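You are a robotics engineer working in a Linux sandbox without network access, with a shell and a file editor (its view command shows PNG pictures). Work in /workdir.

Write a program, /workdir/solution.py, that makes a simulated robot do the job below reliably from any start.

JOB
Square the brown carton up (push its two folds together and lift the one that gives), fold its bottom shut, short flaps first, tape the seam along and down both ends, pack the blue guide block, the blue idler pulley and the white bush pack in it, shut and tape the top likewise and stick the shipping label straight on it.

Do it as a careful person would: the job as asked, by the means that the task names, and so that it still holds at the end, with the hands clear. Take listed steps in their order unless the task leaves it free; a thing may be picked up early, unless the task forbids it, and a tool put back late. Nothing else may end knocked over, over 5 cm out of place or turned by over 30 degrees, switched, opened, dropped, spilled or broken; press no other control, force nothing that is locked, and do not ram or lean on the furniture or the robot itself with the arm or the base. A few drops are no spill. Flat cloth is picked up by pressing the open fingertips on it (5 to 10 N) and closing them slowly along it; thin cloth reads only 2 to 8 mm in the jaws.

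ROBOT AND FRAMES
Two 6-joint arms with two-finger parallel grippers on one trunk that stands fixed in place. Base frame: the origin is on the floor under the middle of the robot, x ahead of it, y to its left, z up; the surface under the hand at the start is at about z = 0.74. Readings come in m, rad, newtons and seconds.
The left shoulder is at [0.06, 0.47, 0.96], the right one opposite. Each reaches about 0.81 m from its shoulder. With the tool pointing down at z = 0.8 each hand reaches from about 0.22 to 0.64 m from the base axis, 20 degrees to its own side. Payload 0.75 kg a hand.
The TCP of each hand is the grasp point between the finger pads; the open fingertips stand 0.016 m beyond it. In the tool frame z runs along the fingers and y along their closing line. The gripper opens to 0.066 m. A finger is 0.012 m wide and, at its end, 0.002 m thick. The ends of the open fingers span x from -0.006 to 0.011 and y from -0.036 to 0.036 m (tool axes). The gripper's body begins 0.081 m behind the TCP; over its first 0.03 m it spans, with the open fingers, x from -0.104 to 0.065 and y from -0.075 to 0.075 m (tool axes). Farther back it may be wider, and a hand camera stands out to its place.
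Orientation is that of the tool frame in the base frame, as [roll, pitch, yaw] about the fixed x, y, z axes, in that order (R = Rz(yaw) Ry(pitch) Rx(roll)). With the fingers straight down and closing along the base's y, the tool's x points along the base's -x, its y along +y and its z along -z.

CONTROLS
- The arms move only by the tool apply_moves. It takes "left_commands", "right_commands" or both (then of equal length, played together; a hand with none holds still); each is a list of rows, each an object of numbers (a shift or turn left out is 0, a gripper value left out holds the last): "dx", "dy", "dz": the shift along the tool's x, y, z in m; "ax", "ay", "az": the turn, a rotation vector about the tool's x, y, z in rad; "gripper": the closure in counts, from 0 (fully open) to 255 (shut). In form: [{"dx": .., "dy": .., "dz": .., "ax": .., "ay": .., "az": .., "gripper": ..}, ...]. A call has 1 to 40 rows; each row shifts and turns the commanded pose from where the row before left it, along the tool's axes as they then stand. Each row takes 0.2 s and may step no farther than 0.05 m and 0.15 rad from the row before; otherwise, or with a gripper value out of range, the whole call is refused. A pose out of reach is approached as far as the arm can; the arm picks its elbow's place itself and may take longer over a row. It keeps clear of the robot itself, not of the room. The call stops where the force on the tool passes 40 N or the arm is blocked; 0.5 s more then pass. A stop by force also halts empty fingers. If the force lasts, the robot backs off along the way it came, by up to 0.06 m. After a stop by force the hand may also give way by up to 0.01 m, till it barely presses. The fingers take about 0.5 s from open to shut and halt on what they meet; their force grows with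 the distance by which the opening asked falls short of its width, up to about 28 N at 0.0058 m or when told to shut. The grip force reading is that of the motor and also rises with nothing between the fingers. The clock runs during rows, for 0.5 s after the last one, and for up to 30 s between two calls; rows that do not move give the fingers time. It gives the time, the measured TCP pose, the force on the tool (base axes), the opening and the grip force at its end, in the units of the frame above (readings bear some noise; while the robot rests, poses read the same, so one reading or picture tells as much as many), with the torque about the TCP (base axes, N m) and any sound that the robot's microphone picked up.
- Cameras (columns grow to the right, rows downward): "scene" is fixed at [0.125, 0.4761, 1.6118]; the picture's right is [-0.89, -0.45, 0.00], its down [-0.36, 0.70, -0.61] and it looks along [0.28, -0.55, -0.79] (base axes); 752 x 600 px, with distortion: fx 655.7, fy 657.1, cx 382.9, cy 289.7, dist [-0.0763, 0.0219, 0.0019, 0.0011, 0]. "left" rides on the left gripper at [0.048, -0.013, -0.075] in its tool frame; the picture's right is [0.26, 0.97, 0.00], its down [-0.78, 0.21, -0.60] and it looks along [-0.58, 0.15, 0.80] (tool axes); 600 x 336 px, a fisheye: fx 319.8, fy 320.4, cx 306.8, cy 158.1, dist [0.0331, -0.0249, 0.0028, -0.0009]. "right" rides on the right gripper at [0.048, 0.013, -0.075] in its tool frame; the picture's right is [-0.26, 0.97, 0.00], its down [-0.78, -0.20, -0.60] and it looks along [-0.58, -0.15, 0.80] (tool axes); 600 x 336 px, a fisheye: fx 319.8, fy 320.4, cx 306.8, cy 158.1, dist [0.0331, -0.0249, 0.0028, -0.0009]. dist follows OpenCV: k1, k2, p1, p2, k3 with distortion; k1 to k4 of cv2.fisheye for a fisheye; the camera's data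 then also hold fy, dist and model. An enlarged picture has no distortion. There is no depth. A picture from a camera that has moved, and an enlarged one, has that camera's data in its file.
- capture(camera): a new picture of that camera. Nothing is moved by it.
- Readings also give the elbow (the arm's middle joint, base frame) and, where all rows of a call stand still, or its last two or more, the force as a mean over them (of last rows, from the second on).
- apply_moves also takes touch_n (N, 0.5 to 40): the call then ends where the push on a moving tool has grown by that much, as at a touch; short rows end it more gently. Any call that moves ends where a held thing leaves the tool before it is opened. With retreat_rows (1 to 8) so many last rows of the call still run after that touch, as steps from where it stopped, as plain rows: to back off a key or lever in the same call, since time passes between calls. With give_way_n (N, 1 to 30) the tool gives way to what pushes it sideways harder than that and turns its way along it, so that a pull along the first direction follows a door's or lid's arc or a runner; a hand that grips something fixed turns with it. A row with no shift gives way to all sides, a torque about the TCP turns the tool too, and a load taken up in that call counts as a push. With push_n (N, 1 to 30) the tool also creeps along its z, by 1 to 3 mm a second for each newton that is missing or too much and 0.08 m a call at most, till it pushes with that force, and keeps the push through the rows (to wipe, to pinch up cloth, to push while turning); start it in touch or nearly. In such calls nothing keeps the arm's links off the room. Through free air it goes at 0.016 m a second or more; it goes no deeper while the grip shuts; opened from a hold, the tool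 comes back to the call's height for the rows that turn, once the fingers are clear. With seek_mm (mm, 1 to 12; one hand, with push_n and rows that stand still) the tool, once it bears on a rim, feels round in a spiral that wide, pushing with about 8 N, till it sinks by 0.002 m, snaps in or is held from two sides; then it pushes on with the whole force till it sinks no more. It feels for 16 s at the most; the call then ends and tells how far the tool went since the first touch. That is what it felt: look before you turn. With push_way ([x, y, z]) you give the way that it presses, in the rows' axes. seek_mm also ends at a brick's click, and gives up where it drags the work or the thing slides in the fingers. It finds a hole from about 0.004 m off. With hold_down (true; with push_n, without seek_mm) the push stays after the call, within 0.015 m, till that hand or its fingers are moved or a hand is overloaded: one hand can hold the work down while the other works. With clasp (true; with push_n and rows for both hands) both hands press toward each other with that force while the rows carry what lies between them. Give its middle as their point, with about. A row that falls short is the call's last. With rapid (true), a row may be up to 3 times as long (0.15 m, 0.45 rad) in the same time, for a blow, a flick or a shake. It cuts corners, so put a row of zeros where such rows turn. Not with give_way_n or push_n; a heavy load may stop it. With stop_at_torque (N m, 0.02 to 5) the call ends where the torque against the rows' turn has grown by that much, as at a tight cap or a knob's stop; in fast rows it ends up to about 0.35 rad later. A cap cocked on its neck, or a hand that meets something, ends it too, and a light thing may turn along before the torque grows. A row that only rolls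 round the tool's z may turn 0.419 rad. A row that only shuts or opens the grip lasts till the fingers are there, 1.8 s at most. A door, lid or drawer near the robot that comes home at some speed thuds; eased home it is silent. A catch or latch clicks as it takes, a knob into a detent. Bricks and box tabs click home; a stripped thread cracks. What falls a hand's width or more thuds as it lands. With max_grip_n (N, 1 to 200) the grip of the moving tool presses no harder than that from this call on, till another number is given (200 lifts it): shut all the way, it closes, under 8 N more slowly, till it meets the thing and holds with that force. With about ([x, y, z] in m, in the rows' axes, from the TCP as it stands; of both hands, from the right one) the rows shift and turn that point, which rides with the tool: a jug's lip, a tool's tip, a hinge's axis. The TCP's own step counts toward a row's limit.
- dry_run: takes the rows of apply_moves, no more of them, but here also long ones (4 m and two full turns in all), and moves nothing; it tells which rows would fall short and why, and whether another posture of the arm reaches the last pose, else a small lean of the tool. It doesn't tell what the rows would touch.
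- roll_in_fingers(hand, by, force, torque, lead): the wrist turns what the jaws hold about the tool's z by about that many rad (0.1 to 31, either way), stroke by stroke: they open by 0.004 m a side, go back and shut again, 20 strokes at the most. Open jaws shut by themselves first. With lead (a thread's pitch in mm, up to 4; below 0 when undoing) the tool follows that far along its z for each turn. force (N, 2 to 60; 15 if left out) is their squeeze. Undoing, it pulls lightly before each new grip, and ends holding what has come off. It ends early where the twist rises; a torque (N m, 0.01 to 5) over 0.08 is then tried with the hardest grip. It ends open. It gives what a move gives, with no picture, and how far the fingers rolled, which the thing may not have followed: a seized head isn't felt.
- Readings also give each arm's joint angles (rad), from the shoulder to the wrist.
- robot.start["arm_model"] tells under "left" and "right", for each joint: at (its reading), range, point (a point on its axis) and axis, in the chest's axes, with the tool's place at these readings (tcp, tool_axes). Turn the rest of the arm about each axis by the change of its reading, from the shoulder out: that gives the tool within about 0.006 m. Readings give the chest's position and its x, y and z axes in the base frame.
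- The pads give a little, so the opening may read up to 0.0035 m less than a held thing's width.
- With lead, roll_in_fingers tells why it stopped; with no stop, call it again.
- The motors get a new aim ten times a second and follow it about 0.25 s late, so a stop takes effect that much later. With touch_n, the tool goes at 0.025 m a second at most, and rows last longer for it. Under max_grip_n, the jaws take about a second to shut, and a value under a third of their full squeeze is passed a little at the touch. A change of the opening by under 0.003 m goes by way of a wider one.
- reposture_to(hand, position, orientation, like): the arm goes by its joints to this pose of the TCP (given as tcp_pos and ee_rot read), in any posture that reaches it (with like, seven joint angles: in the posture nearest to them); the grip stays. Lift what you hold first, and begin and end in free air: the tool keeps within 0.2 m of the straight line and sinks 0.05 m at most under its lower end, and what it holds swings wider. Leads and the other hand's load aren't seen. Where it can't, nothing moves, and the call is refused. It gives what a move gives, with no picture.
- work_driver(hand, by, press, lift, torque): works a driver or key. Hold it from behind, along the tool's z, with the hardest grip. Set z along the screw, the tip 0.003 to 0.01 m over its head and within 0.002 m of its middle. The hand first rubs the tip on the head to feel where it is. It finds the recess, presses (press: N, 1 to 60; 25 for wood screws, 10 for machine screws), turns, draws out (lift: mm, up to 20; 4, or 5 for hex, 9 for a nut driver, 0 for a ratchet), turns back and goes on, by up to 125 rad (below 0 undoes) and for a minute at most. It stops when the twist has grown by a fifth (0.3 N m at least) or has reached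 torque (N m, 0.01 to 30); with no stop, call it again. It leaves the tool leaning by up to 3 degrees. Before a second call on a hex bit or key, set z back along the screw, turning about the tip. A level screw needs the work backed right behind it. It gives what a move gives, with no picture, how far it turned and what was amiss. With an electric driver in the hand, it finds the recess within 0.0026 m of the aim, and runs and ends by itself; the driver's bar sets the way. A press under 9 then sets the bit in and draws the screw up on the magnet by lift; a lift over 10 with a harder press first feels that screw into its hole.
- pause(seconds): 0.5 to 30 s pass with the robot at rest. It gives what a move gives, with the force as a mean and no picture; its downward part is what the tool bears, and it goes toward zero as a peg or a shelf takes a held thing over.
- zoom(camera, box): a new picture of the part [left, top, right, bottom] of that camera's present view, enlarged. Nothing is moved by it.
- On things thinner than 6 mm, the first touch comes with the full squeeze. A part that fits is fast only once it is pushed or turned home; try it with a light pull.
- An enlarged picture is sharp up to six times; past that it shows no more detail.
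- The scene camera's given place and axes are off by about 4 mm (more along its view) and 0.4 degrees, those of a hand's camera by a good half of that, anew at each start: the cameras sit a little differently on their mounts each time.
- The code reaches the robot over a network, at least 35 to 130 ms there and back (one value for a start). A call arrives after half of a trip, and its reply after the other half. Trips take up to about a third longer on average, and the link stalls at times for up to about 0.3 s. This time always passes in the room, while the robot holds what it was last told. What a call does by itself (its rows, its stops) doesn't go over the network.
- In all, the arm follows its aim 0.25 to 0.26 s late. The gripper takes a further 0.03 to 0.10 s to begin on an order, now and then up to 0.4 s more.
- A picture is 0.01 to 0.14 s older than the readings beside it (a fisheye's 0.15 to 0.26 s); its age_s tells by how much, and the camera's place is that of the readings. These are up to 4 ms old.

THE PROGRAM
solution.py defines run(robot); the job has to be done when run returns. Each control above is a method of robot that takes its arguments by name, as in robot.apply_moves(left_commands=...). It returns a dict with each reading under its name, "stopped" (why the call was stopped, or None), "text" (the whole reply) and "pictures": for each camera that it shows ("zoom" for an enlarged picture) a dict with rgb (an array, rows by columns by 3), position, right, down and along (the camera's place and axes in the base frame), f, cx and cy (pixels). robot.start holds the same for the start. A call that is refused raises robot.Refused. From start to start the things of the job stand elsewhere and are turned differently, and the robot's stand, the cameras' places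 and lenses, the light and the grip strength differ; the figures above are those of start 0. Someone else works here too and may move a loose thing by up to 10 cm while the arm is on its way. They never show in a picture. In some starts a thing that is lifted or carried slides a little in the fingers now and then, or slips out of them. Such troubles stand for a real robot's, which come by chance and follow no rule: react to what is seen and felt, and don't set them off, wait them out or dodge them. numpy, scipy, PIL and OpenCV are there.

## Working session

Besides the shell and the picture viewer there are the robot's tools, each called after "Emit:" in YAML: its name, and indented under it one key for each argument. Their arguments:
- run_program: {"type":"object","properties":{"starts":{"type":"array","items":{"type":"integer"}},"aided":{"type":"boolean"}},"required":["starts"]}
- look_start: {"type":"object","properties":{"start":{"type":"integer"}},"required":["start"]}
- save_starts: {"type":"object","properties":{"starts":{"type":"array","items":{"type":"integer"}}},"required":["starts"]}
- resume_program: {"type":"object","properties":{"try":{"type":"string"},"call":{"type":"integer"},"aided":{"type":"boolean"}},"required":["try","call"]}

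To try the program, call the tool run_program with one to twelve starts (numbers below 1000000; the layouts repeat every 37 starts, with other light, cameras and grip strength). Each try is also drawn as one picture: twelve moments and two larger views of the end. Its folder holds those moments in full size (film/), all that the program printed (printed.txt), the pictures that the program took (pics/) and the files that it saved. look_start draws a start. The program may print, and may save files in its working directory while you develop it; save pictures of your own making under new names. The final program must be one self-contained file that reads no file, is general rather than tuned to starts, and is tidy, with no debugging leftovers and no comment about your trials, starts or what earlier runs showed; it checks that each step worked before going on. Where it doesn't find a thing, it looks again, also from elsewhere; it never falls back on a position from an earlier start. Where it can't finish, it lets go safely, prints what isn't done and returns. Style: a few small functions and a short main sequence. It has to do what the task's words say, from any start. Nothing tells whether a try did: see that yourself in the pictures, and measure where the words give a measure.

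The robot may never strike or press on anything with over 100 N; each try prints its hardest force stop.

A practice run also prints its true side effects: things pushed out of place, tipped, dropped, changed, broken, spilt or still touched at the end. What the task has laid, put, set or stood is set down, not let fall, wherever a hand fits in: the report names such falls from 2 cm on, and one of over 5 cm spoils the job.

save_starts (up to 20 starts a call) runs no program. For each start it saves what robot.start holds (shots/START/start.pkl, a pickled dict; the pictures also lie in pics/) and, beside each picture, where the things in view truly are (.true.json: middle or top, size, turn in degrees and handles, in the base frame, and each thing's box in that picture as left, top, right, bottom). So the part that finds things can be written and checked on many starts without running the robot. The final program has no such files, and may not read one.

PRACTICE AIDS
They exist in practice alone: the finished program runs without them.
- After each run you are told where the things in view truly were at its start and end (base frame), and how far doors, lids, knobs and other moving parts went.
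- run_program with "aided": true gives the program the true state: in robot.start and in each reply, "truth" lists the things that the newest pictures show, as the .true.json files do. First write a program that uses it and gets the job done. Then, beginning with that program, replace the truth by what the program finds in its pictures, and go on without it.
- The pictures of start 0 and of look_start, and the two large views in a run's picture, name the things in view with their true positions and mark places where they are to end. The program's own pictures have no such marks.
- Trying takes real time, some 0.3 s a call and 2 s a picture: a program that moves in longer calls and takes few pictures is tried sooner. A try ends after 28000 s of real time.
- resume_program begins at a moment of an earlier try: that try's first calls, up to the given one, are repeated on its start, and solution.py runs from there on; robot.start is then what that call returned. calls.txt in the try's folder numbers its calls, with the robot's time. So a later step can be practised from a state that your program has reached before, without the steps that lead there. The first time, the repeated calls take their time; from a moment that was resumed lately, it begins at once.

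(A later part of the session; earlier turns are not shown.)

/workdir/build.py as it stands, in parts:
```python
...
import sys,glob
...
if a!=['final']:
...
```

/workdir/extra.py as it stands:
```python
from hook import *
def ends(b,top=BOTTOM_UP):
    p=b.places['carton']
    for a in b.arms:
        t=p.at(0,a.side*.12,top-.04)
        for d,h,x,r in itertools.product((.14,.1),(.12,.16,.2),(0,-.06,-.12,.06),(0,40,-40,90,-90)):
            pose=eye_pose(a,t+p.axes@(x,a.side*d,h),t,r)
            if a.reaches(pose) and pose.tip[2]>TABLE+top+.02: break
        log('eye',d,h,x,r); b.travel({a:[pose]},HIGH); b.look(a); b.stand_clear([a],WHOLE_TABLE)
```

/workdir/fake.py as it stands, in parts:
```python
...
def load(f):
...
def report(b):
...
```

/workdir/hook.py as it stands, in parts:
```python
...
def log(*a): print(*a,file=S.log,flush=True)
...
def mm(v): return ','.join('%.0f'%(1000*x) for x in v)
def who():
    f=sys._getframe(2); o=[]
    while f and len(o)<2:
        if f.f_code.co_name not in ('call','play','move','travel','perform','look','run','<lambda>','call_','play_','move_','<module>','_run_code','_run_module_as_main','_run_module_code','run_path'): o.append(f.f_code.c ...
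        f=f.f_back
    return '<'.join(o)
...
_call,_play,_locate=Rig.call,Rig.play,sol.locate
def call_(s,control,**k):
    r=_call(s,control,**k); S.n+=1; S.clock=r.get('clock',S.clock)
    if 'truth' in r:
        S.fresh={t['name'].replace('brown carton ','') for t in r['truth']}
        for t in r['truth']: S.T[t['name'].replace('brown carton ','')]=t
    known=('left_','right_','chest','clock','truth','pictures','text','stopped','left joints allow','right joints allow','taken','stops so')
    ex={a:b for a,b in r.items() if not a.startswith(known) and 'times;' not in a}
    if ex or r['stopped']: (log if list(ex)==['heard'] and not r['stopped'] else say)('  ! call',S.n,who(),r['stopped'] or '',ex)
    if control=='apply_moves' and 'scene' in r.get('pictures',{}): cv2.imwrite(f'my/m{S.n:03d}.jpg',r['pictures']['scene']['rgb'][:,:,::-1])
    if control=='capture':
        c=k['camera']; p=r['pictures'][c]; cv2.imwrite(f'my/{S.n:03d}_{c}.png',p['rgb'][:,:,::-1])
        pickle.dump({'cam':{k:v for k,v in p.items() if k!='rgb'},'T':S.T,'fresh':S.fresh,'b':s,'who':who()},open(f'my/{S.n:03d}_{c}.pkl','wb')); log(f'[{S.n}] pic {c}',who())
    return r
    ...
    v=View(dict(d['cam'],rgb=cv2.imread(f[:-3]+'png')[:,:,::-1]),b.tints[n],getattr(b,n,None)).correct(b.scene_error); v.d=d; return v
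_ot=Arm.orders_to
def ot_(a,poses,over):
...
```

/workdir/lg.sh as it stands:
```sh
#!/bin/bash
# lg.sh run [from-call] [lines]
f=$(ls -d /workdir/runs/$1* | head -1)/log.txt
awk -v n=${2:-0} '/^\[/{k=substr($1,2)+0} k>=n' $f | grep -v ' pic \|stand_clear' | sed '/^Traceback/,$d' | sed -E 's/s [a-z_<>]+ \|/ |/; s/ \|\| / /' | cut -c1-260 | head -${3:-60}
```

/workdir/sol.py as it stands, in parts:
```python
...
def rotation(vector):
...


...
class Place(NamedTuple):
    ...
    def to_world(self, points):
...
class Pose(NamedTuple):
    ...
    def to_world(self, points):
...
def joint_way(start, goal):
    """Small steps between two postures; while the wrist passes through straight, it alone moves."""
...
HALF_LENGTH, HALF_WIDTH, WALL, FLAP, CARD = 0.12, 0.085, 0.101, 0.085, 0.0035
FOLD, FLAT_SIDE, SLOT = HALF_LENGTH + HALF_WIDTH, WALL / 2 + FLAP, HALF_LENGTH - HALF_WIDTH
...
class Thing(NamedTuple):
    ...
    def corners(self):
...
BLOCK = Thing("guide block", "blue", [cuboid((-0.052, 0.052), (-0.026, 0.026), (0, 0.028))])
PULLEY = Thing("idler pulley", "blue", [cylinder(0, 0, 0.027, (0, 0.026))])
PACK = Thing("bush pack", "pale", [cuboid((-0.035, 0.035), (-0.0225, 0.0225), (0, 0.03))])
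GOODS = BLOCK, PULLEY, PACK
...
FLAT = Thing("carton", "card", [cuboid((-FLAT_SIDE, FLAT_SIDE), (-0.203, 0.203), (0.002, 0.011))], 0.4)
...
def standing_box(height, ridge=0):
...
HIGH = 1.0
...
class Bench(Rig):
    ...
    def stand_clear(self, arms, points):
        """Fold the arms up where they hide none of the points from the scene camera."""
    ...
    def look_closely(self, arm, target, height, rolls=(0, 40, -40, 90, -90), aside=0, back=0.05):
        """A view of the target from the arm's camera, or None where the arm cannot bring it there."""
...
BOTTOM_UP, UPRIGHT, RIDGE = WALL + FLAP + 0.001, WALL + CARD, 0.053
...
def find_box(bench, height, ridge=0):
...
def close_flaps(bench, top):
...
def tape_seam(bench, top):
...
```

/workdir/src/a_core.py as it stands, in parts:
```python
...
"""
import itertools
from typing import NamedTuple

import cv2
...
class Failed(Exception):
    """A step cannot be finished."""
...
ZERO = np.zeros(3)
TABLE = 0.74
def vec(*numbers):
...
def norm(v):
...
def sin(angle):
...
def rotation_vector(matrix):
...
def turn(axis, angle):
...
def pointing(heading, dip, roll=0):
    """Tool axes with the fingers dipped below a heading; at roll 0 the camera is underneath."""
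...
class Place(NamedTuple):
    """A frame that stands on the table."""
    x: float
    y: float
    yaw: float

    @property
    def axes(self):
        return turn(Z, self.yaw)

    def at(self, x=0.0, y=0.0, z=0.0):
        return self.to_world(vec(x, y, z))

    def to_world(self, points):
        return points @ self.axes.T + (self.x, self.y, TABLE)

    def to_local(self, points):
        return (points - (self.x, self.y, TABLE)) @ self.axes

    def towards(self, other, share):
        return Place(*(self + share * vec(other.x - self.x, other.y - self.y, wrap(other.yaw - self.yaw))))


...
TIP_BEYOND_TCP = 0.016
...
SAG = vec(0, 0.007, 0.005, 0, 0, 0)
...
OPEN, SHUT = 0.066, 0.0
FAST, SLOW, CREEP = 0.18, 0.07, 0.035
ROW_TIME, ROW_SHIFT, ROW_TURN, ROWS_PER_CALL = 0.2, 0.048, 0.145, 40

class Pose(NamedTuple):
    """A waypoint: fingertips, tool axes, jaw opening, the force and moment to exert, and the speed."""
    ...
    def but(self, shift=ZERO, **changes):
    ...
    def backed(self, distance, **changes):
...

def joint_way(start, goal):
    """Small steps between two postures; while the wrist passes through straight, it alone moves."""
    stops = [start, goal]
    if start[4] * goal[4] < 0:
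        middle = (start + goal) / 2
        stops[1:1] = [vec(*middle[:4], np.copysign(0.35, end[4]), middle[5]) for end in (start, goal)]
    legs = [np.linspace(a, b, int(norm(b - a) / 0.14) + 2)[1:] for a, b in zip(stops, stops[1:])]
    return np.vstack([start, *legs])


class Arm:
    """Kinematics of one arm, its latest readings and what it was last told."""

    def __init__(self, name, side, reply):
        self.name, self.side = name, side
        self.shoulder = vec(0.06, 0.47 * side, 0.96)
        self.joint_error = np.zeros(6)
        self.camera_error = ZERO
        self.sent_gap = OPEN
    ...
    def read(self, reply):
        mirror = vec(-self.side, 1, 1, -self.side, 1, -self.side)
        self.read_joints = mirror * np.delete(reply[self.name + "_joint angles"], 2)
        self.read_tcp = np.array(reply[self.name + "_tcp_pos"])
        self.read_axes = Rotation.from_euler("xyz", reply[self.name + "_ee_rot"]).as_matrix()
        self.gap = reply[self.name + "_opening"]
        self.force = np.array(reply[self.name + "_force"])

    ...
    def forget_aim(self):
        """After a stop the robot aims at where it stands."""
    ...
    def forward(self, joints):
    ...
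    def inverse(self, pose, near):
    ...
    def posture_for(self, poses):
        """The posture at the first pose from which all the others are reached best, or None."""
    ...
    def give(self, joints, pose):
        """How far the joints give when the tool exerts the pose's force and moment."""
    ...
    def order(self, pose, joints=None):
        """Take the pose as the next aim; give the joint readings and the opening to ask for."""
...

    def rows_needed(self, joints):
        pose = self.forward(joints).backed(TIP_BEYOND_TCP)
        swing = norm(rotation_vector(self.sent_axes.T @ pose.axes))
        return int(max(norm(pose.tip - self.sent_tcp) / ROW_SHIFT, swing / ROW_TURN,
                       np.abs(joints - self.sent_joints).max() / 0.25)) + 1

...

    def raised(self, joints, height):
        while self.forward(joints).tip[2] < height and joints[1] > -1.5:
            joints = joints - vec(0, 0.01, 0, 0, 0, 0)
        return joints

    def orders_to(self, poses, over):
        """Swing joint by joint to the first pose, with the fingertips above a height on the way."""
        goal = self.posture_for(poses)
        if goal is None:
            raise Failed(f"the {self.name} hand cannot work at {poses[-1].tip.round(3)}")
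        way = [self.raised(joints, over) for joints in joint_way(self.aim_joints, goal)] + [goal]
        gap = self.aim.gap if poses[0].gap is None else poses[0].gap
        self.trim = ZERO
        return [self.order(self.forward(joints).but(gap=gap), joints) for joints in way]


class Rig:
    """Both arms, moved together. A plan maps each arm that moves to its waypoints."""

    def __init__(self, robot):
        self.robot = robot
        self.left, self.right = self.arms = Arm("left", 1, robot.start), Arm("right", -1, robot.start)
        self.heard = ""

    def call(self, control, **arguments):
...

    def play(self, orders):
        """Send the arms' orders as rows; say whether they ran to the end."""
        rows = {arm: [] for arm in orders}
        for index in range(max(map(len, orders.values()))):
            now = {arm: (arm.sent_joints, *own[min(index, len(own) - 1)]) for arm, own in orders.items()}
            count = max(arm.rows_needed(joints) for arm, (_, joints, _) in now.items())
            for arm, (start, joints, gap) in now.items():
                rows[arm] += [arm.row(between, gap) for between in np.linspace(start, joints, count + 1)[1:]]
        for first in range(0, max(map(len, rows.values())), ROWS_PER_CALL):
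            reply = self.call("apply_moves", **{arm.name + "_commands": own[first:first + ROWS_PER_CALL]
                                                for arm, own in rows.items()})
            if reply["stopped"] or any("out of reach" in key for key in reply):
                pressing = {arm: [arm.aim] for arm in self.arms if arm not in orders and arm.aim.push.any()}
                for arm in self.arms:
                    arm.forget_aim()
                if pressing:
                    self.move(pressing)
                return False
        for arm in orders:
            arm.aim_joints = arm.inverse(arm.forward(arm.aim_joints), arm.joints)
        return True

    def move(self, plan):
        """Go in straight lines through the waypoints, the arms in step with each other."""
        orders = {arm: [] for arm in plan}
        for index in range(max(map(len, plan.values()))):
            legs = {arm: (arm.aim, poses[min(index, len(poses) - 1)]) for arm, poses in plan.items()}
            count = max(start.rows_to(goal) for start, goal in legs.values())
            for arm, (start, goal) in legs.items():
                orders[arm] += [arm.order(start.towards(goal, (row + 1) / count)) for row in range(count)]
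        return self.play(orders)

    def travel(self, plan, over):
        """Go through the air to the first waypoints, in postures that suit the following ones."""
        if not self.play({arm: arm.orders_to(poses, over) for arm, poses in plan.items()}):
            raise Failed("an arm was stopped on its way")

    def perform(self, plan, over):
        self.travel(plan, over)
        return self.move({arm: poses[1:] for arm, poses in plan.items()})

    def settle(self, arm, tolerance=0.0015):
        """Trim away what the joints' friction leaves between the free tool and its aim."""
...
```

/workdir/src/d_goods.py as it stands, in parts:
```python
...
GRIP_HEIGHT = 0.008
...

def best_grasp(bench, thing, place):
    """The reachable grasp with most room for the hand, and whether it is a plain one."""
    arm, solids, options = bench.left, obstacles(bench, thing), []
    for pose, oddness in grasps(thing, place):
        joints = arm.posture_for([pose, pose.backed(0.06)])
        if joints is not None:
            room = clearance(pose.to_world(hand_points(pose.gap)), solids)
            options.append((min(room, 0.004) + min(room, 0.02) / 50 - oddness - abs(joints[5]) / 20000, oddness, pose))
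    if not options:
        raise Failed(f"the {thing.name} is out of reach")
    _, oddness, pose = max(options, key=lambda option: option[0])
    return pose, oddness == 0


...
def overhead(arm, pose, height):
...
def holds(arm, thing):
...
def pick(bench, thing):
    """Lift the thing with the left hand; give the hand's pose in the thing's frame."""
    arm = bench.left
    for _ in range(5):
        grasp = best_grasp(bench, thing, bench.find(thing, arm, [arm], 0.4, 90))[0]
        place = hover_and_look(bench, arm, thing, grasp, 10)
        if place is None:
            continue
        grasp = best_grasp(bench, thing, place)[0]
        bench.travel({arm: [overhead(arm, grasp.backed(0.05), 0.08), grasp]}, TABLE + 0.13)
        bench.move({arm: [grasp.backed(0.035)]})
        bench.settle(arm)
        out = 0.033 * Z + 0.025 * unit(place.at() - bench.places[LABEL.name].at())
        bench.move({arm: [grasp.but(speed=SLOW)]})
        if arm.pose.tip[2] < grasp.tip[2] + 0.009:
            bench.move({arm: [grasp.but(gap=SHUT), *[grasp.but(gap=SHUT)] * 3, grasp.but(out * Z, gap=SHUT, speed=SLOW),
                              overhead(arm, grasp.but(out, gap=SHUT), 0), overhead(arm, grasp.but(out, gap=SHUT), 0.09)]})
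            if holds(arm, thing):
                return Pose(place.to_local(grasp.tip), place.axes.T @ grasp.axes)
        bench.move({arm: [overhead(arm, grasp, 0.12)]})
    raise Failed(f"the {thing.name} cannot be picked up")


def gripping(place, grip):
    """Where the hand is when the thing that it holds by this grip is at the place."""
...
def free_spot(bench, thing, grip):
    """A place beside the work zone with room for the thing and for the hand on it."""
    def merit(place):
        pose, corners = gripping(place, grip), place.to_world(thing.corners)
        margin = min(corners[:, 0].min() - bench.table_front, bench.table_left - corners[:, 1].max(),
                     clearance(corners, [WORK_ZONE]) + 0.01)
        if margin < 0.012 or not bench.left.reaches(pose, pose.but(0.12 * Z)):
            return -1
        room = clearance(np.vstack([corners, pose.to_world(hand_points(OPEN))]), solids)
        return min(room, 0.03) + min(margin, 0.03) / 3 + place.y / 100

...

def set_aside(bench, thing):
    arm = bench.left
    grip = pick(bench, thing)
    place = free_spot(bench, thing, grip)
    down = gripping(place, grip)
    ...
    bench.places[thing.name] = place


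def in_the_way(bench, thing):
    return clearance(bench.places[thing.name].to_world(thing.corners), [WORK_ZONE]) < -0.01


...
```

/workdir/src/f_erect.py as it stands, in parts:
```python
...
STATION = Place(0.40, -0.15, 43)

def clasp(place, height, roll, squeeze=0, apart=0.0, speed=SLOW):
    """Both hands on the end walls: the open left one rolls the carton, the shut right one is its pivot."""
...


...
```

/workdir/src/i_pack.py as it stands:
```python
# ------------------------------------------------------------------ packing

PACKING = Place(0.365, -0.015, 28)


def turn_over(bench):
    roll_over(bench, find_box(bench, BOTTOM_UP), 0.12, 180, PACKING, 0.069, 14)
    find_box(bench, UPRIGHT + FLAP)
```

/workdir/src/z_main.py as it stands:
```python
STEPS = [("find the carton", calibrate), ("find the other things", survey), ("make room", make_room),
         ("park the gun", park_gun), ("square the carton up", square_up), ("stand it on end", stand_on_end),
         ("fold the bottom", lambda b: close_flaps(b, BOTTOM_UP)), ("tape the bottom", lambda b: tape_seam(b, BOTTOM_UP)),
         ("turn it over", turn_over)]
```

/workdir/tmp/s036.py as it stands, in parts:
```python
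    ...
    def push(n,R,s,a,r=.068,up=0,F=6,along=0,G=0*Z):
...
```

```bash
cd /workdir && python3 - <<'E'
import re
s=open('/workdir/src/a_core.py').read()
a=s.index("    def rows_needed(self, joints):"); b=s.index("    def raised(")
s=s[:a]+'''    def tcp(self, joints):
        return self.forward(joints).backed(TIP_BEYOND_TCP)

    def rows_needed(self, start, goal):
        first, last = self.tcp(start), self.tcp(goal)
        swing = norm(rotation_vector(first.axes.T @ last.axes))
        return int(max(norm(last.tip - first.tip) / ROW_SHIFT, swing / ROW_TURN, np.abs(goal - start).max() / 0.25)) + 1

    def row(self, joints, gap):
        """The row of apply_moves that takes the commanded pose on to these joint readings."""
        pose = self.tcp(joints)
        step = np.r_[self.sent_axes.T @ (pose.tip - self.sent_tcp), rotation_vector(self.sent_axes.T @ pose.axes)]
        row = dict(zip(("dx", "dy", "dz", "ax", "ay", "az"), step.round(7).tolist()))
        row["gripper"] = float(255 * (1 - gap / OPEN))
        self.sent_tcp, self.sent_axes, self.sent_joints, self.sent_gap = pose.tip, pose.axes, joints, gap
        return row

    def halt_at(self, joints, gap, fell_short):
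        """A row out of reach ends a call; the robot goes on aiming at that row, as far as it can."""
        self.row(self.read_joints - SAG + self.give(self.joints, self.aim) if fell_short else joints, gap)
        self.aim, self.aim_joints = self.pose.but(gap=gap, push=self.aim.push, twist=self.aim.twist), self.joints

'''+s[b:]
a=s.index("    def play(self, orders):"); b=s.index("    def move(self, plan):")
s=s[:a]+'''    def send(self, steps):
        """One call of apply_moves; say whether it ran to its end."""
        reply = self.call("apply_moves", **{arm.name + "_commands": [arm.row(*step) for step in own]
                                            for arm, own in steps.items()})
        short = {key.split()[0]: int(text.split()[1]) for key, text in reply.items() if "out of reach" in key}
        if reply["stopped"]:
            pressing = {arm: [arm.aim] for arm in self.arms if arm not in steps and arm.aim.push.any()}
            for arm in self.arms:
                arm.forget_aim()
            if pressing:
                self.move(pressing)
        elif short:
            for arm, own in steps.items():
                arm.halt_at(*own[min(short.values()) - 1], arm.name in short)
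        return not (reply["stopped"] or short)

    def play(self, orders):
        """Cut the arms' orders into rows and send them; say whether they ran to the end."""
        steps = {arm: [(arm.sent_joints, arm.sent_gap)] for arm in orders}
        for index in range(max(map(len, orders.values()))):
            now = {arm: (steps[arm][-1][0], *own[min(index, len(own) - 1)]) for arm, own in orders.items()}
            count = max(arm.rows_needed(start, joints) for arm, (start, joints, _) in now.items())
            for arm, (start, joints, gap) in now.items():
                steps[arm] += [(between, gap) for between in np.linspace(start, joints, count + 1)[1:]]
        for first in range(1, max(map(len, steps.values())), ROWS_PER_CALL):
            if not self.send({arm: own[first:first + ROWS_PER_CALL] for arm, own in steps.items()}):
                return False
        for arm in orders:
            arm.aim_joints = arm.inverse(arm.forward(arm.aim_joints), arm.joints)
        return True

'''+s[b:]
s=s.replace("ROWS_PER_CALL = 0.2, 0.048, 0.145, 40","ROWS_PER_CALL = 0.2, 0.046, 0.14, 40")
open('/workdir/src/a_core.py','w').write(s)

s=open('/workdir/src/f_erect.py').read()
a=s.index("def clasp(")
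s=s[:a]+'''class Clasp(NamedTuple):
    """Both hands on the end walls: the open left one rolls the carton, the shut right one is its pivot."""
    place: Place
    height: float
    roll: float = 60
    lean: float = 40

    def towards(self, goal, share):
        return Clasp(self.place.towards(goal.place, share), *((1 - share) * vec(*self[1:]) + share * vec(*goal[1:])))

    def hands(self, squeeze=0, raised=0.0, apart=0.0, speed=SLOW):
        along, axes = self.place.axes @ Y, self.place.axes @ turn(Y, self.roll) @ pointing(-90, self.lean)
        middle, half = self.place.at(z=self.height + raised), (HALF_LENGTH + 0.006 + apart) * along
        return (Pose(middle + half, axes, 0.06, -squeeze * along, speed=speed),
                Pose(middle - half, pointing(80 + self.place.yaw / 2, 30), SHUT, squeeze * along, speed=speed))


def carry(bench, start, goal, squeeze=14):
    """Clasp the carton, lift it as high as its roll needs and set it down again."""
    def plan(*stages):
        return dict(zip(bench.arms, zip(*stages)))

    level = 0.19 if start.roll != goal.roll else start.height + 0.012
    way = [start.towards(goal, share)._replace(height=level).hands(squeeze, speed=0.1) for share in np.linspace(0, 1, 9)]
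    there = [start.hands(0, 0.13, 0.05), start.hands(0, 0.015, 0.025, FAST), start.hands(), start.hands(squeeze), *way]
    down = [goal.hands(squeeze, -0.005), goal.hands()]
    bench.travel(plan(*there, *down), HIGH)
    for stages in there, down, [goal.hands(0, 0.015, 0.025), goal.hands(0, 0.15, 0.05, FAST)]:
        bench.move(plan(*stages))
    bench.places[FLAT.name] = goal.place


def stand_on_end(bench):
    tube = bench.places[FLAT.name]
    lying = Clasp(Place(*tube.at(0, HALF_WIDTH)[:2], tube.yaw), HALF_WIDTH, -90, 2 - tube.yaw)
    carry(bench, lying, Clasp(STATION, FLAT_SIDE, 0, 35), 9)
'''
open('/workdir/src/f_erect.py','w').write(s)

s=open('/workdir/src/d_goods.py').read()
a=s.index("def set_aside("); b=s.index("def in_the_way")
s=s[:a]+'''def set_aside(bench, thing, grip):
    """Put the thing in the left hand down where there is room."""
    arm, place = bench.left, free_spot(bench, thing, grip)
    down = gripping(place, grip).but(0.002 * Z)
    bench.perform({arm: [down.but(0.12 * Z), down.but(0.04 * Z), down.but(push=-2 * Z, speed=SLOW)]}, TABLE + 0.13)
    bench.move({arm: [down.but(gap=OPEN), down, down.backed(0.04, speed=SLOW), overhead(arm, down.backed(0.04), 0.09)]})
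    bench.places[thing.name] = place


'''+s[b:]
s=s.replace("        set_aside(bench, thing)\n","        set_aside(bench, thing, pick(bench, thing))\n").replace("+ place.y / 100","- place.y / 100")
s=s.replace('''    """The reachable grasp with most room for the hand, and whether it is a plain one."""''','''    """The reachable grasp with most room for the hand."""''')
s=s.replace("/ 20000, oddness, pose))","/ 20000, pose))").replace('''    _, oddness, pose = max(options, key=lambda option: option[0])
    return pose, oddness == 0
''','''    return max(options, key=lambda option: option[0])[1]
''').replace("0.4, 90))[0]","0.4, 90))").replace("best_grasp(bench, thing, place)[0]","best_grasp(bench, thing, place)")
open('/workdir/src/d_goods.py','w').write(s)

open('/workdir/src/i_pack.py','w').write('''# ------------------------------------------------------------------ packing

PACKING = Place(0.37, -0.015, 28)
STOW_LEAN, HAND_WAIST = 20, vec(-0.02, 0, -0.107)
BERTHS = {BLOCK.name: (1, 0, 0), PULLEY.name: (-1, -0.012, -15), PACK.name: (-1, 0.014, 9)}


def turn_over(bench):
    carry(bench, Clasp(find_box(bench, BOTTOM_UP), 0.12, 40, 20), Clasp(PACKING, 0.069, -140, -40))


def stowing(thing, box):
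    """The way down to the thing's berth. The hand is as wide as the carton, so it enters one side at a time."""
    def at(height, across, pitch):
        axes = box.axes @ turn(Y, -side * STOW_LEAN) @ pointing(-90, 90 + pitch)
        return Pose(box.at(side * across, along, height) - axes @ HAND_WAIST * (1, 1, 0), axes, speed=SLOW)

    (side, along, last_pitch), (length, width, _) = BERTHS[thing.name], np.ptp(thing.corners, axis=0)
    floor = 2 * CARD + GRIP_HEIGHT + (width * sin(STOW_LEAN) + length * abs(sin(last_pitch)) / 2) / 2
    return [at(0.24, 0, -16), at(0.22, 0, -16), at(0.17, 0, -12), at(0.145, 0.007, -10), at(0.118, 0.007, -8),
            at(0.095, -0.006, -6), at(0.06, -0.004, last_pitch), at(floor, 0, last_pitch)]


def stow(bench, thing, box):
    """Set the thing in the left hand down in the carton; say whether it got there."""
    arm, way = bench.left, stowing(thing, box)
    bench.travel({arm: way}, way[0].tip[2])
    bench.move({arm: way[:2]})
    bench.settle(arm)
    bench.move({arm: way[2:]})
    arrived = holds(arm, thing) and arm.pose.tip[2] < way[-1].tip[2] + 0.011
    if arrived:
        bench.move({arm: [way[-1].but(gap=np.ptp(thing.corners[:, 1]) + 0.011)] * 3})
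    bench.move({arm: way[-2::-1]})
    return arrived


def pack(bench, thing):
    for _ in range(5):
        box, grip = find_box(bench, UPRIGHT + FLAP), pick(bench, thing)
        plain = abs(grip.tip[0]) < 0.003 and grip.axes[2, 2] < -0.99
        if plain and stow(bench, thing, box):
            del bench.places[thing.name]
            return
        if holds(bench.left, thing):
            set_aside(bench, thing, grip)
    raise Failed(f"the {thing.name} does not go into the carton")


def pack_all(bench):
    for thing in GOODS:
        pack(bench, thing)
    bench.look_closely(bench.left, bench.places[FLAT.name].at(), 0.36)


def bring_back(bench):
    carry(bench, Clasp(find_box(bench, UPRIGHT + FLAP), 0.075), Clasp(STATION, 0.075))
''')
s=open('/workdir/src/z_main.py').read()
s=s.replace('turn_over)]','turn_over), ("pack", pack_all), ("back", bring_back),\n         ("fold the top", lambda b: close_flaps(b, UPRIGHT)), ("tape the top", lambda b: tape_seam(b, UPRIGHT))]')
open('/workdir/src/z_main.py','w').write(s)
s=open('/workdir/hook.py').read()
s=s.replace("('call','play',","('call','send','play',")
open('/workdir/hook.py','w').write(s)
E
python3 build.py 073 8 fine=stow stop=11; python3 -c "
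from fake import *
b=load('runs/073_start13/state/8@*'); carry(b,Clasp(b.places['carton'], 0.12, 40, 20), Clasp(PACKING, 0.069, -140, -40)); report(b)
for t in GOODS: b.travel({b.left:stowing(t,PACKING)},1); b.trace['left']=[]; b.move({b.left:stowing(t,PACKING)}); report(b)
carry(b,Clasp(PACKING, 0.075), Clasp(STATION, 0.075)); report(b)"
```

```text
try 073_start13 call 225
left margin 0.44 min|q5| 0.07 [-1.23 -0.3   1.86 -0.44 -1.37 -0.65] [-0.35  0.61  2.37  1.67  1.58  1.91] t 27
right margin 0.52 min|q5| 0.97 [-0.7  -0.3   1.33 -0.    0.97 -2.4 ] [ 0.39  0.69  1.86  1.48  1.58 -0.  ] t 27
left margin 0.27 min|q5| 1.17 [-1.08  0.63  0.92  0.34  1.17 -0.13] [-1.05  0.95  1.08  0.38  1.31  0.03] t 38
left margin 0.28 min|q5| 0.95 [-0.95  0.72  0.74 -0.47  0.95  0.1 ] [-0.92  0.92  1.11 -0.37  1.44  0.34] t 46
left margin 0.23 min|q5| 1.21 [-0.94  0.59  0.93 -0.39  1.21  0.15] [-0.92  0.99  1.14 -0.32  1.49  0.28] t 54
left margin 0.47 min|q5| 0.58 [-0.98 -0.03  0.95 -2.49  0.58  0.26] [-0.46  0.75  2.34 -0.32  1.42  1.68] t 68
right margin 0.43 min|q5| 0.97 [ 0.02  0.27  1.34  1.02  0.97 -2.37] [ 0.39  0.78  1.83  1.46  1.55 -1.97] t 68
```

Emit:
resume_program:
  try: "073_start13"
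  call: 225
  aided: true

```text
start 13: the program ran to its end; ended at 521 s after 4 calls; force stops 0; side effects: none; picture: runs/077_start13/film.png
truly, at the start (base frame, m): brown carton middle [0.354, -0.172, 0.742], turned 7.0 degrees; blue guide block middle [0.335, 0.077, 0.754], turned 50.0 degrees; brown carton inside top [0.359, -0.217, 0.828], turned 7.0 degrees; blue idler pulley middle [0.42, 0.301, 0.753], turned 165.0 degrees; white bush pack middle [0.368, 0.185, 0.755], turned 169.0 degrees; shipping label middle [0.546, 0.1, 0.815], turned -70.0 degrees; brown carton left wall middle [0.319, -0.176, 0.749], turned to 2.0 degrees (shut 90.0, open 0.0); brown carton left bottom flap middle [0.33, -0.266, 0.749], turned to 0.0 degrees (shut 90.0, open 0.0); brown carton front bottom flap middle [0.365, -0.265, 0.742], turned to 0.0 degrees (shut 90.0, open 0.0); brown carton left top flap middle [0.309, -0.087, 0.749], turned to 0.0 degrees (shut 90.0, open 0.0); brown carton front top flap middle [0.343, -0.079, 0.742], turned to 0.0 degrees (shut 90.0, open 0.0); brown carton back wall middle [0.523, -0.152, 0.752], turned to 178.0 degrees (shut 90.0, open 0.0); brown carton back bottom flap middle [0.534, -0.245, 0.752], turned to 0.0 degrees (shut 90.0, open 0.0); brown carton back top flap middle [0.512, -0.059, 0.752], turned to 0.0 degrees (shut 90.0, open 0.0); red tape gun middle [0.413, -0.453, 0.769], turned 17.0 degrees; label feeder middle [0.571, 0.109, 0.777], turned -70.0 degrees
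truly, at the end (base frame, m): brown carton middle [0.333, -0.212, 0.876], turned -48.0 degrees; blue guide block middle [0.424, 0.439, 0.754], turned 90.0 degrees; brown carton inside top [0.397, -0.154, 0.921], turned -48.0 degrees; blue idler pulley middle [0.42, 0.301, 0.753], turned 165.0 degrees; white bush pack middle [0.306, 0.437, 0.755], turned 180.0 degrees; shipping label middle [0.546, 0.1, 0.815], turned -70.0 degrees; brown carton right wall middle [0.479, -0.245, 0.876], turned to 89.5 degrees (shut 90.0, open 0.0); brown carton right bottom flap middle [0.451, -0.213, 0.923], turned to 90.0 degrees (shut 90.0, open 0.0); brown carton left bottom flap middle [0.345, -0.096, 0.923], turned to 90.0 degrees (shut 90.0, open 0.0); brown carton back bottom flap middle [0.43, -0.126, 0.927], turned to 90.3 degrees (shut 90.0, open 0.0); brown carton left wall middle [0.316, -0.064, 0.876], turned to 89.5 degrees (shut 90.0, open 0.0); brown carton front bottom flap middle [0.365, -0.183, 0.927], turned to 90.2 degrees (shut 90.0, open 0.0); brown carton back wall middle [0.463, -0.097, 0.876], turned to 90.5 degrees (shut 90.0, open 0.0); brown carton right top flap middle [0.479, -0.245, 0.787], turned to -0.0 degrees (shut 90.0, open 0.0); label feeder middle [0.571, 0.109, 0.777], turned -70.0 degrees; brown carton front top flap middle [0.334, -0.212, 0.783], turned to 1.6 degrees (shut 90.0, open 0.0)
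truly, parts that move: brown carton left wall turns from 90 (shut) to 0 (open) degrees: 2 at the start, 2 to 89.5 on the way, 89.5 at the end; brown carton left bottom flap turns from 90 (shut) to 0 (open) degrees: 0 at the start, 0 to 90 on the way, 90 at the end; brown carton front bottom flap turns from 90 (shut) to 0 (open) degrees: 0 at the start, 0 to 90.2 on the way, 90.2 at the end; brown carton left top flap turns from 90 (shut) to 0 (open) degrees: 0 at the start, 0 to 0 on the way, 0 at the end; brown carton front top flap turns from 90 (shut) to 0 (open) degrees: 0 at the start, 0 to 1.6 on the way, 1.6 at the end; brown carton back wall turns from 90 (shut) to 0 (open) degrees: 178 at the start, 90.5 to 178 on the way, 90.5 at the end; brown carton back bottom flap turns from 90 (shut) to 0 (open) degrees: 0 at the start, 0 to 90.3 on the way, 90.3 at the end; brown carton back top flap turns from 90 (shut) to 0 (open) degrees: 0 at the start, 0 to 0 on the way, 0 at the end
  ! call 229 carry<turn_over  {'left hand out of reach, approached as far as the arm can': "row 26 (row 26: the arm can't take that pose from this posture; short by 0.009 m and 0.052 rad)"}
FAILED step 8 call 229 521s: an arm was stopped on its way C 398,-155,876 y42 up-90 p-0 w90 bb90 fb90 lb90 rb90
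```

```bash
cd /workdir && ./lg.sh 077 0 90 | sed 's/ w90.*//'
```

```text
===== 8 turn it over
    see carton187 397,-153 y43.0 m0.82 ERR 8,122 y1.0
  ! call 229 carry<turn_over  {'left hand out of reach, approached as far as the arm can': "row 26 (row 26: the arm can't take that pose from this posture; short by 0.009 m and 0.052 rad)"}
[229] 521 | l 424,102,1071 e 0,0,0 f -1,1,1 o60 | r 483,-418,1012 e 0,0,0 f -4,1,-0 o0 C 398,-155,876 y42 up-90 p-0
FAILED step 8 call 229 521s: an arm was stopped on its way C 398,-155,876 y42 up-90 p-0
```

```bash
cd /workdir && python3 -c "
from fake import *
b=load('runs/073_start13/state/8@*')
_s=Rig.send
def send(s,steps):
    for i,(q,g) in enumerate(steps[s.left]):
        if i>5: print(i+1,q,mm(s.left.forward(q+s.left.joint_error).tip))
    sys.exit()
b.stand_clear(b.arms, b.places['carton'].to_world(standing_box(.187).corners))
Rig.send=send
carry(b,Clasp(Place(.397,-.153,43), 0.12, 40, 20), Clasp(PACKING, 0.069, -140, -40))"; ls runs/077*/ runs/077*/pics | head -30
```

```text
7 [-0.494 -0.217  1.899 -0.025  1.178 -0.065] 360,300,1024
8 [-0.516 -0.206  1.905 -0.034  1.117 -0.077] 366,286,1021
9 [-0.537 -0.194  1.912 -0.043  1.056 -0.088] 371,272,1019
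10 [-0.559 -0.183  1.919 -0.052  0.995 -0.099] 376,259,1017
11 [-0.581 -0.171  1.925 -0.062  0.933 -0.11 ] 380,245,1015
12 [-0.603 -0.159  1.932 -0.071  0.872 -0.121] 384,231,1014
13 [-0.625 -0.148  1.939 -0.08   0.811 -0.133] 387,218,1013
14 [-0.647 -0.136  1.945 -0.089  0.749 -0.144] 389,204,1012
15 [-0.669 -0.125  1.952 -0.098  0.688 -0.155] 391,191,1012
16 [-0.691 -0.113  1.959 -0.107  0.627 -0.166] 393,178,1012
17 [-0.712 -0.101  1.966 -0.116  0.566 -0.177] 394,165,1012
18 [-0.734 -0.09   1.972 -0.126  0.504 -0.189] 394,152,1012
19 [-0.756 -0.078  1.979 -0.135  0.443 -0.2  ] 394,140,1013
20 [-0.778 -0.067  1.986 -0.144  0.382 -0.211] 394,128,1014
21 [-0.8   -0.055  1.992 -0.153  0.321 -0.222] 393,116,1015
22 [-0.8   -0.055  1.992 -0.153  0.251 -0.222] 401,111,1027
23 [-0.8   -0.055  1.992 -0.153  0.181 -0.222] 409,107,1039
24 [-0.8   -0.055  1.992 -0.153  0.111 -0.222] 416,104,1052
25 [-0.8   -0.055  1.992 -0.153  0.041 -0.222] 423,101,1065
26 [-0.8   -0.055  1.992 -0.153 -0.029 -0.222] 429,99,1079
27 [-0.8   -0.055  1.992 -0.153 -0.099 -0.222] 435,97,1093
28 [-0.8   -0.055  1.992 -0.153 -0.239 -0.222] 443,97,1122
29 [-0.8   -0.055  1.992 -0.153 -0.309 -0.222] 446,97,1136
30 [-0.8   -0.055  1.992 -0.153 -0.379 -0.222] 448,99,1151
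31 [-0.844 -0.032  2.006 -0.171 -0.393 -0.245] 435,81,1135
32 [-0.887 -0.009  2.019 -0.19  -0.406 -0.267] 421,65,1118
33 [-0.931  0.014  2.032 -0.208 -0.42  -0.289] 405,50,1102
34 [-0.975  0.038  2.046 -0.226 -0.433 -0.312] 389,36,1085
35 [-1.019  0.061  2.059 -0.245 -0.447 -0.334] 371,22,1069
36 [-1.062  0.084  2.073 -0.263 -0.46  -0.357] 353,11,1052
37 [-1.106  0.107  2.086 -0.281 -0.474 -0.379] 335,-0,1036
38 [-1.15   0.13   2.099 -0.299 -0.487 -0.401] 316,-9,1020
39 [-1.194  0.143  2.113 -0.318 -0.501 -0.424] 296,-17,1009
40 [-1.237  0.156  2.126 -0.336 -0.514 -0.446] 276,-24,998
runs/077_start13/:
calls.txt
film
film.png
log.txt
my
pics
printed.txt
sol.txt
solution.py
state

runs/077_start13/pics:
278_scene.json
278_scene.png
```

```bash
cd /workdir && cat >> extra.py <<'E'
def flip(b):
    import copy
    a=b.left; q=vec(-.8,-.055,1.992,-.153,.35,-.222)
    b.play({a:[(x,OPEN) for x in joint_way(a.sent_joints,q)]})
    for seq in ((.21,.07,-.07,-.21),(.25,.11,.041,-.029,-.1),(.25,.11,.041,-.099,-.2),(.25,.12,0,-.12,-.2),(.25,.11,.02,-.02,-.1)):
        o=[]
        for e in (-.04,-.01,-.003,0,.003,.01,.02,.04,.08):
            c=copy.copy(a); rows=[{'ax':e}]; E=rotation(X*e); P=c.sent_axes@E; t=c.sent_tcp
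            for v in seq:
                p=c.tcp(vec(*q[:4],v,q[5])); A=p.axes@E
                rows.append(dict(zip(("dx","dy","dz","ax","ay","az"),np.r_[P.T@(p.tip-t),rotation_vector(P.T@A)].tolist()))); P,t=A,p.tip
            r=b.robot.dry_run(left_commands=rows); tx=r['text']
            o.append(''.join(__import__('re').findall(r'row (\d+)',tx)) or '.')
        print(seq,o)
    print(tx[:300])
E
python3 build.py stop=0 x=flip
```

```text
(no output)
```

Emit:
run_program:
  starts: [13]
  aided: true

```text
start 13: the program ran to its end; ended at 8 s after 46 calls; force stops 0; side effects: none; picture: runs/078_start13/film.png
truly, at the start (base frame, m): brown carton middle [0.354, -0.172, 0.742], turned 7.0 degrees; blue guide block middle [0.335, 0.077, 0.754], turned 50.0 degrees; brown carton inside top [0.359, -0.217, 0.828], turned 7.0 degrees; blue idler pulley middle [0.42, 0.301, 0.753], turned 165.0 degrees; white bush pack middle [0.368, 0.185, 0.755], turned 169.0 degrees; shipping label middle [0.546, 0.1, 0.815], turned -70.0 degrees; brown carton left wall middle [0.319, -0.176, 0.749], turned to 2.0 degrees (shut 90.0, open 0.0); brown carton left bottom flap middle [0.33, -0.266, 0.749], turned to 0.0 degrees (shut 90.0, open 0.0); brown carton front bottom flap middle [0.365, -0.265, 0.742], turned to 0.0 degrees (shut 90.0, open 0.0); brown carton left top flap middle [0.309, -0.087, 0.749], turned to 0.0 degrees (shut 90.0, open 0.0); brown carton front top flap middle [0.343, -0.079, 0.742], turned to 0.0 degrees (shut 90.0, open 0.0); brown carton back wall middle [0.523, -0.152, 0.752], turned to 178.0 degrees (shut 90.0, open 0.0); brown carton back bottom flap middle [0.534, -0.245, 0.752], turned to 0.0 degrees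 (shut 90.0, open 0.0); brown carton back top flap middle [0.512, -0.059, 0.752], turned to 0.0 degrees (shut 90.0, open 0.0); red tape gun middle [0.413, -0.453, 0.769], turned 17.0 degrees; label feeder middle [0.571, 0.109, 0.777], turned -70.0 degrees
truly, at the end (base frame, m): brown carton middle [0.354, -0.172, 0.742], turned 7.0 degrees; blue guide block middle [0.335, 0.077, 0.754], turned 50.0 degrees; brown carton inside top [0.359, -0.217, 0.828], turned 7.0 degrees; blue idler pulley middle [0.42, 0.301, 0.753], turned 165.0 degrees; white bush pack middle [0.368, 0.185, 0.755], turned 169.0 degrees; shipping label middle [0.546, 0.1, 0.815], turned -70.0 degrees; brown carton left wall middle [0.319, -0.176, 0.749], turned to 2.0 degrees (shut 90.0, open 0.0); brown carton left bottom flap middle [0.33, -0.266, 0.749], turned to 0.0 degrees (shut 90.0, open 0.0); brown carton front bottom flap middle [0.365, -0.265, 0.742], turned to 0.0 degrees (shut 90.0, open 0.0); label feeder middle [0.571, 0.109, 0.777], turned -70.0 degrees; brown carton left top flap middle [0.309, -0.087, 0.749], turned to 0.0 degrees (shut 90.0, open 0.0); brown carton front top flap middle [0.343, -0.079, 0.742], turned to 0.0 degrees (shut 90.0, open 0.0); brown carton back wall middle [0.523, -0.152, 0.752], turned to 178.0 degrees (shut 90.0, open 0.0); brown carton back bottom flap middle [0.534, -0.245, 0.752], turned to 0.0 degrees (shut 90.0, open 0.0); brown carton back top flap middle [0.512, -0.059, 0.752], turned to 0.0 degrees (shut 90.0, open 0.0); red tape gun middle [0.413, -0.453, 0.769], turned 17.0 degrees
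truly, parts that move: brown carton left wall turns from 90 (shut) to 0 (open) degrees: 2 at the start, 2 to 2 on the way, 2 at the end; brown carton left bottom flap turns from 90 (shut) to 0 (open) degrees: 0 at the start, 0 to 0 on the way, 0 at the end; brown carton front bottom flap turns from 90 (shut) to 0 (open) degrees: 0 at the start, 0 to 0 on the way, 0 at the end; brown carton left top flap turns from 90 (shut) to 0 (open) degrees: 0 at the start, 0 to 0 on the way, 0 at the end; brown carton front top flap turns from 90 (shut) to 0 (open) degrees: 0 at the start, 0 to 0 on the way, 0 at the end; brown carton back wall turns from 90 (shut) to 0 (open) degrees: 178 at the start, 178 to 178 on the way, 178 at the end; brown carton back bottom flap turns from 90 (shut) to 0 (open) degrees: 0 at the start, 0 to 0 on the way, 0 at the end; brown carton back top flap turns from 90 (shut) to 0 (open) degrees: 0 at the start, 0 to 0 on the way, 0 at the end
(0.21, 0.07, -0.07, -0.21) ['44', '44', '.', '.', '.', '44', '44', '44', '.']
(0.25, 0.11, 0.041, -0.029, -0.1) ['.', '55', '.', '.', '.', '55', '55', '.', '.']
(0.25, 0.11, 0.041, -0.099, -0.2) ['55', '55', '.', '.', '.', '55', '55', '55', '.']
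(0.25, 0.12, 0, -0.12, -0.2) ['44', '.', '.', '.', '.', '44', '44', '44', '.']
(0.25, 0.11, 0.02, -0.02, -0.1) ['55', '55', '.', '.', '.', '55', '44', '.', '.']
every row is in reach
DONE 4s call 1 C 439,-162,747 y97 up-0 p-0 w2
```

```bash
cd /workdir && python3 - <<'E'
s=open('/workdir/extra.py').read(); open('/workdir/extra.py','w').write(s[:s.index('def flip')])
s=open('/workdir/src/a_core.py').read()
a=s.index("def joint_way("); b=s.index("class Arm:")
s=s[:a]+'''def joint_legs(start, goal):
    """Small steps between two postures: one leg, or the two before and after the wrist bends the other way."""
    legs = [(start, goal)]
    if start[4] * goal[4] < 0:
        before, after = (vec(*(start + goal)[:4] / 2, np.copysign(0.3, end[4]), (start + goal)[5] / 2) for end in (start, goal))
        legs = [(start, before), (after, goal)]
    return [np.linspace(a, b, int(norm(b - a) / 0.13) + 2) for a, b in legs]


'''+s[b:]
s=s.replace('''        mirror = vec(-self.side, 1, 1, -self.side, 1, -self.side)
        self.read_joints = mirror *''','''        self.read_joints = self.mirror *''')
s=s.replace('''    @property
    def joints(self):''','''    @property
    def mirror(self):
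        return vec(-self.side, 1, 1, -self.side, 1, -self.side)

    @property
    def joints(self):''')
a=s.index("    def raised(self"); b=s.index("class Rig:")
s=s[:a]+'''    def raised(self, joints, height):
        while self.forward(joints).tip[2] < height and joints[1] > -1.5:
            joints = joints - vec(0, 0.01, 0, 0, 0, 0)
        return joints

    def legs_to(self, poses, over):
        """Swing joint by joint to the first pose, with the fingertips above a height on the way."""
        goal = self.posture_for(poses)
        if goal is None:
            raise Failed(f"the {self.name} hand cannot work at {poses[-1].tip.round(3)}")
        legs = [[self.raised(joints, over) for joints in leg] for leg in joint_legs(self.aim_joints, goal)]
        legs[-1].append(goal)
        gap, self.trim = self.aim.gap if poses[0].gap is None else poses[0].gap, ZERO
        return [[self.order(self.forward(joints).but(gap=gap), joints) for joints in leg] for leg in legs]


'''+s[b:]
a=s.index("    def travel(self"); b=s.index("    def perform(")
s=s[:a]+'''    def reposture(self, arm, joints, gap):
        """Go by the joints to these readings; rows cannot take the wrist through straight."""
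        pose = arm.tcp(joints)
        try:
            reply = self.call("reposture_to", hand=arm.name, position=pose.tip.tolist(),
                              orientation=Rotation.from_matrix(pose.axes).as_euler("xyz").tolist(),
                              like=np.insert(arm.mirror * joints, 2, 0).tolist())
        except self.robot.Refused:
            return self.play({arm: [(joints, gap)]})
        arm.row(joints, gap)
        return self.ran_on(reply, [arm])

    def travel(self, plan, over):
        """Go through the air to the first waypoints, in postures that suit the following ones."""
        for _ in range(3):
            legs = {arm: arm.legs_to(poses, over) for arm, poses in plan.items()}
            later = {arm: own[1] for arm, own in legs.items() if own[1:]}
            if self.play({arm: own[0] for arm, own in legs.items()}) and (
                    not later or all(self.reposture(arm, *leg[0]) for arm, leg in later.items()) and self.play(later)):
                return
            over += 0.03
        raise Failed("an arm was stopped on its way")

'''+s[b:]
a=s.index("    def send(self"); b=s.index("    def play(")
s=s[:a]+'''    def ran_on(self, reply, moved):
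        """Whether a move ran without a stop. A stop slackens both arms, so a resting one presses anew."""
        if reply["stopped"]:
            pressing = {arm: [arm.aim] for arm in self.arms if arm not in moved and arm.aim.push.any()}
            for arm in self.arms:
                arm.forget_aim()
            if pressing:
                self.move(pressing)
        return not reply["stopped"]

    def send(self, steps):
        """One call of apply_moves; say whether it ran to its end."""
        reply = self.call("apply_moves", **{arm.name + "_commands": [arm.row(*step) for step in own]
                                            for arm, own in steps.items()})
        short = {key.split()[0]: int(text.split()[1]) for key, text in reply.items() if "out of reach" in key}
        if short:
            for arm, own in steps.items():
                arm.halt_at(*own[min(short.values()) - 1], arm.name in short)
        return self.ran_on(reply, steps) and not short

'''+s[b:]
s=s.replace("int(text.split()[1])",'int(re.search(r"\\d+", text)[0])').replace("import itertools\n","import itertools\nimport re\n")
open('/workdir/src/a_core.py','w').write(s)
s=open('/workdir/hook.py').read()
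s=s.replace("Arm.orders_to","Arm.legs_to").replace("    r=_call(s,control,**k);","    if control=='reposture_to': log('    FLIP',k['hand'],who())\n    r=_call(s,control,**k);")
open('/workdir/hook.py','w').write(s)
E
python3 build.py 073 8 fine=stow stop=11
```

```text
try 073_start13 call 225
```

Emit:
resume_program:
  try: "073_start13"
  call: 225
  aided: true

```text
start 13: the program ran to its end; ended at 800 s after 188 calls; force stops 0; side effects: none; picture: runs/079_start13/film.png
truly, at the start (base frame, m): brown carton middle [0.354, -0.172, 0.742], turned 7.0 degrees; blue guide block middle [0.335, 0.077, 0.754], turned 50.0 degrees; brown carton inside top [0.359, -0.217, 0.828], turned 7.0 degrees; blue idler pulley middle [0.42, 0.301, 0.753], turned 165.0 degrees; white bush pack middle [0.368, 0.185, 0.755], turned 169.0 degrees; shipping label middle [0.546, 0.1, 0.815], turned -70.0 degrees; brown carton left wall middle [0.319, -0.176, 0.749], turned to 2.0 degrees (shut 90.0, open 0.0); brown carton left bottom flap middle [0.33, -0.266, 0.749], turned to 0.0 degrees (shut 90.0, open 0.0); brown carton front bottom flap middle [0.365, -0.265, 0.742], turned to 0.0 degrees (shut 90.0, open 0.0); brown carton left top flap middle [0.309, -0.087, 0.749], turned to 0.0 degrees (shut 90.0, open 0.0); brown carton front top flap middle [0.343, -0.079, 0.742], turned to 0.0 degrees (shut 90.0, open 0.0); brown carton back wall middle [0.523, -0.152, 0.752], turned to 178.0 degrees (shut 90.0, open 0.0); brown carton back bottom flap middle [0.534, -0.245, 0.752], turned to 0.0 degrees (shut 90.0, open 0.0); brown carton back top flap middle [0.512, -0.059, 0.752], turned to 0.0 degrees (shut 90.0, open 0.0); red tape gun middle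 [0.413, -0.453, 0.769], turned 17.0 degrees; label feeder middle [0.571, 0.109, 0.777], turned -70.0 degrees
truly, at the end (base frame, m): brown carton middle [0.47, -0.095, 0.792], turned -48.0 degrees; blue guide block middle [0.423, -0.11, 0.76], turned 41.0 degrees; brown carton inside top [0.405, -0.153, 0.748], turned -48.0 degrees; blue idler pulley middle [0.392, -0.19, 0.759], turned 143.0 degrees; white bush pack middle [0.351, -0.137, 0.762], turned 128.0 degrees; shipping label middle [0.546, 0.1, 0.815], turned -70.0 degrees; brown carton right top flap middle [0.486, -0.244, 0.882], turned to -0.0 degrees (shut 90.0, open 0.0); brown carton left top flap middle [0.325, -0.063, 0.882], turned to 1.5 degrees (shut 90.0, open 0.0); brown carton right wall middle [0.486, -0.244, 0.792], turned to 89.5 degrees (shut 90.0, open 0.0); brown carton left wall middle [0.324, -0.062, 0.792], turned to 89.5 degrees (shut 90.0, open 0.0); brown carton back top flap middle [0.341, -0.211, 0.886], turned to 0.2 degrees (shut 90.0, open 0.0); brown carton front top flap middle [0.47, -0.095, 0.886], turned to 0.1 degrees (shut 90.0, open 0.0); brown carton right bottom flap middle [0.457, -0.212, 0.745], turned to 89.8 degrees (shut 90.0, open 0.0); brown carton left bottom flap middle [0.353, -0.094, 0.745], turned to 89.8 degrees (shut 90.0, open 0.0); brown carton back wall middle [0.341, -0.211, 0.792], turned to 90.5 degrees (shut 90.0, open 0.0); brown carton back bottom flap middle [0.373, -0.182, 0.742], turned to 90.1 degrees (shut 90.0, open 0.0)
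truly, parts that move: brown carton left wall turns from 90 (shut) to 0 (open) degrees: 2 at the start, 2 to 89.6 on the way, 89.5 at the end; brown carton left bottom flap turns from 90 (shut) to 0 (open) degrees: 0 at the start, 0 to 90 on the way, 89.8 at the end; brown carton front bottom flap turns from 90 (shut) to 0 (open) degrees: 0 at the start, 0 to 90.2 on the way, 90.1 at the end; brown carton left top flap turns from 90 (shut) to 0 (open) degrees: 0 at the start, 0 to 3.7 on the way, 1.5 at the end; brown carton front top flap turns from 90 (shut) to 0 (open) degrees: 0 at the start, 0 to 1.6 on the way, 0.1 at the end; brown carton back wall turns from 90 (shut) to 0 (open) degrees: 178 at the start, 90.5 to 178 on the way, 90.5 at the end; brown carton back bottom flap turns from 90 (shut) to 0 (open) degrees: 0 at the start, 0 to 90.3 on the way, 90.1 at the end; brown carton back top flap turns from 90 (shut) to 0 (open) degrees: 0 at the start, 0 to 0.2 on the way, 0.2 at the end
  ! call 337 stow<pack stopped in row 18 (left hand): the held thing left the tool; the commanded pose is now the measured one {'heard': 'thud'}
DONE 800s call 413 C 405,-153,792 y42 up90 p0 w90 bb90 lb89 lt1 rb89
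```

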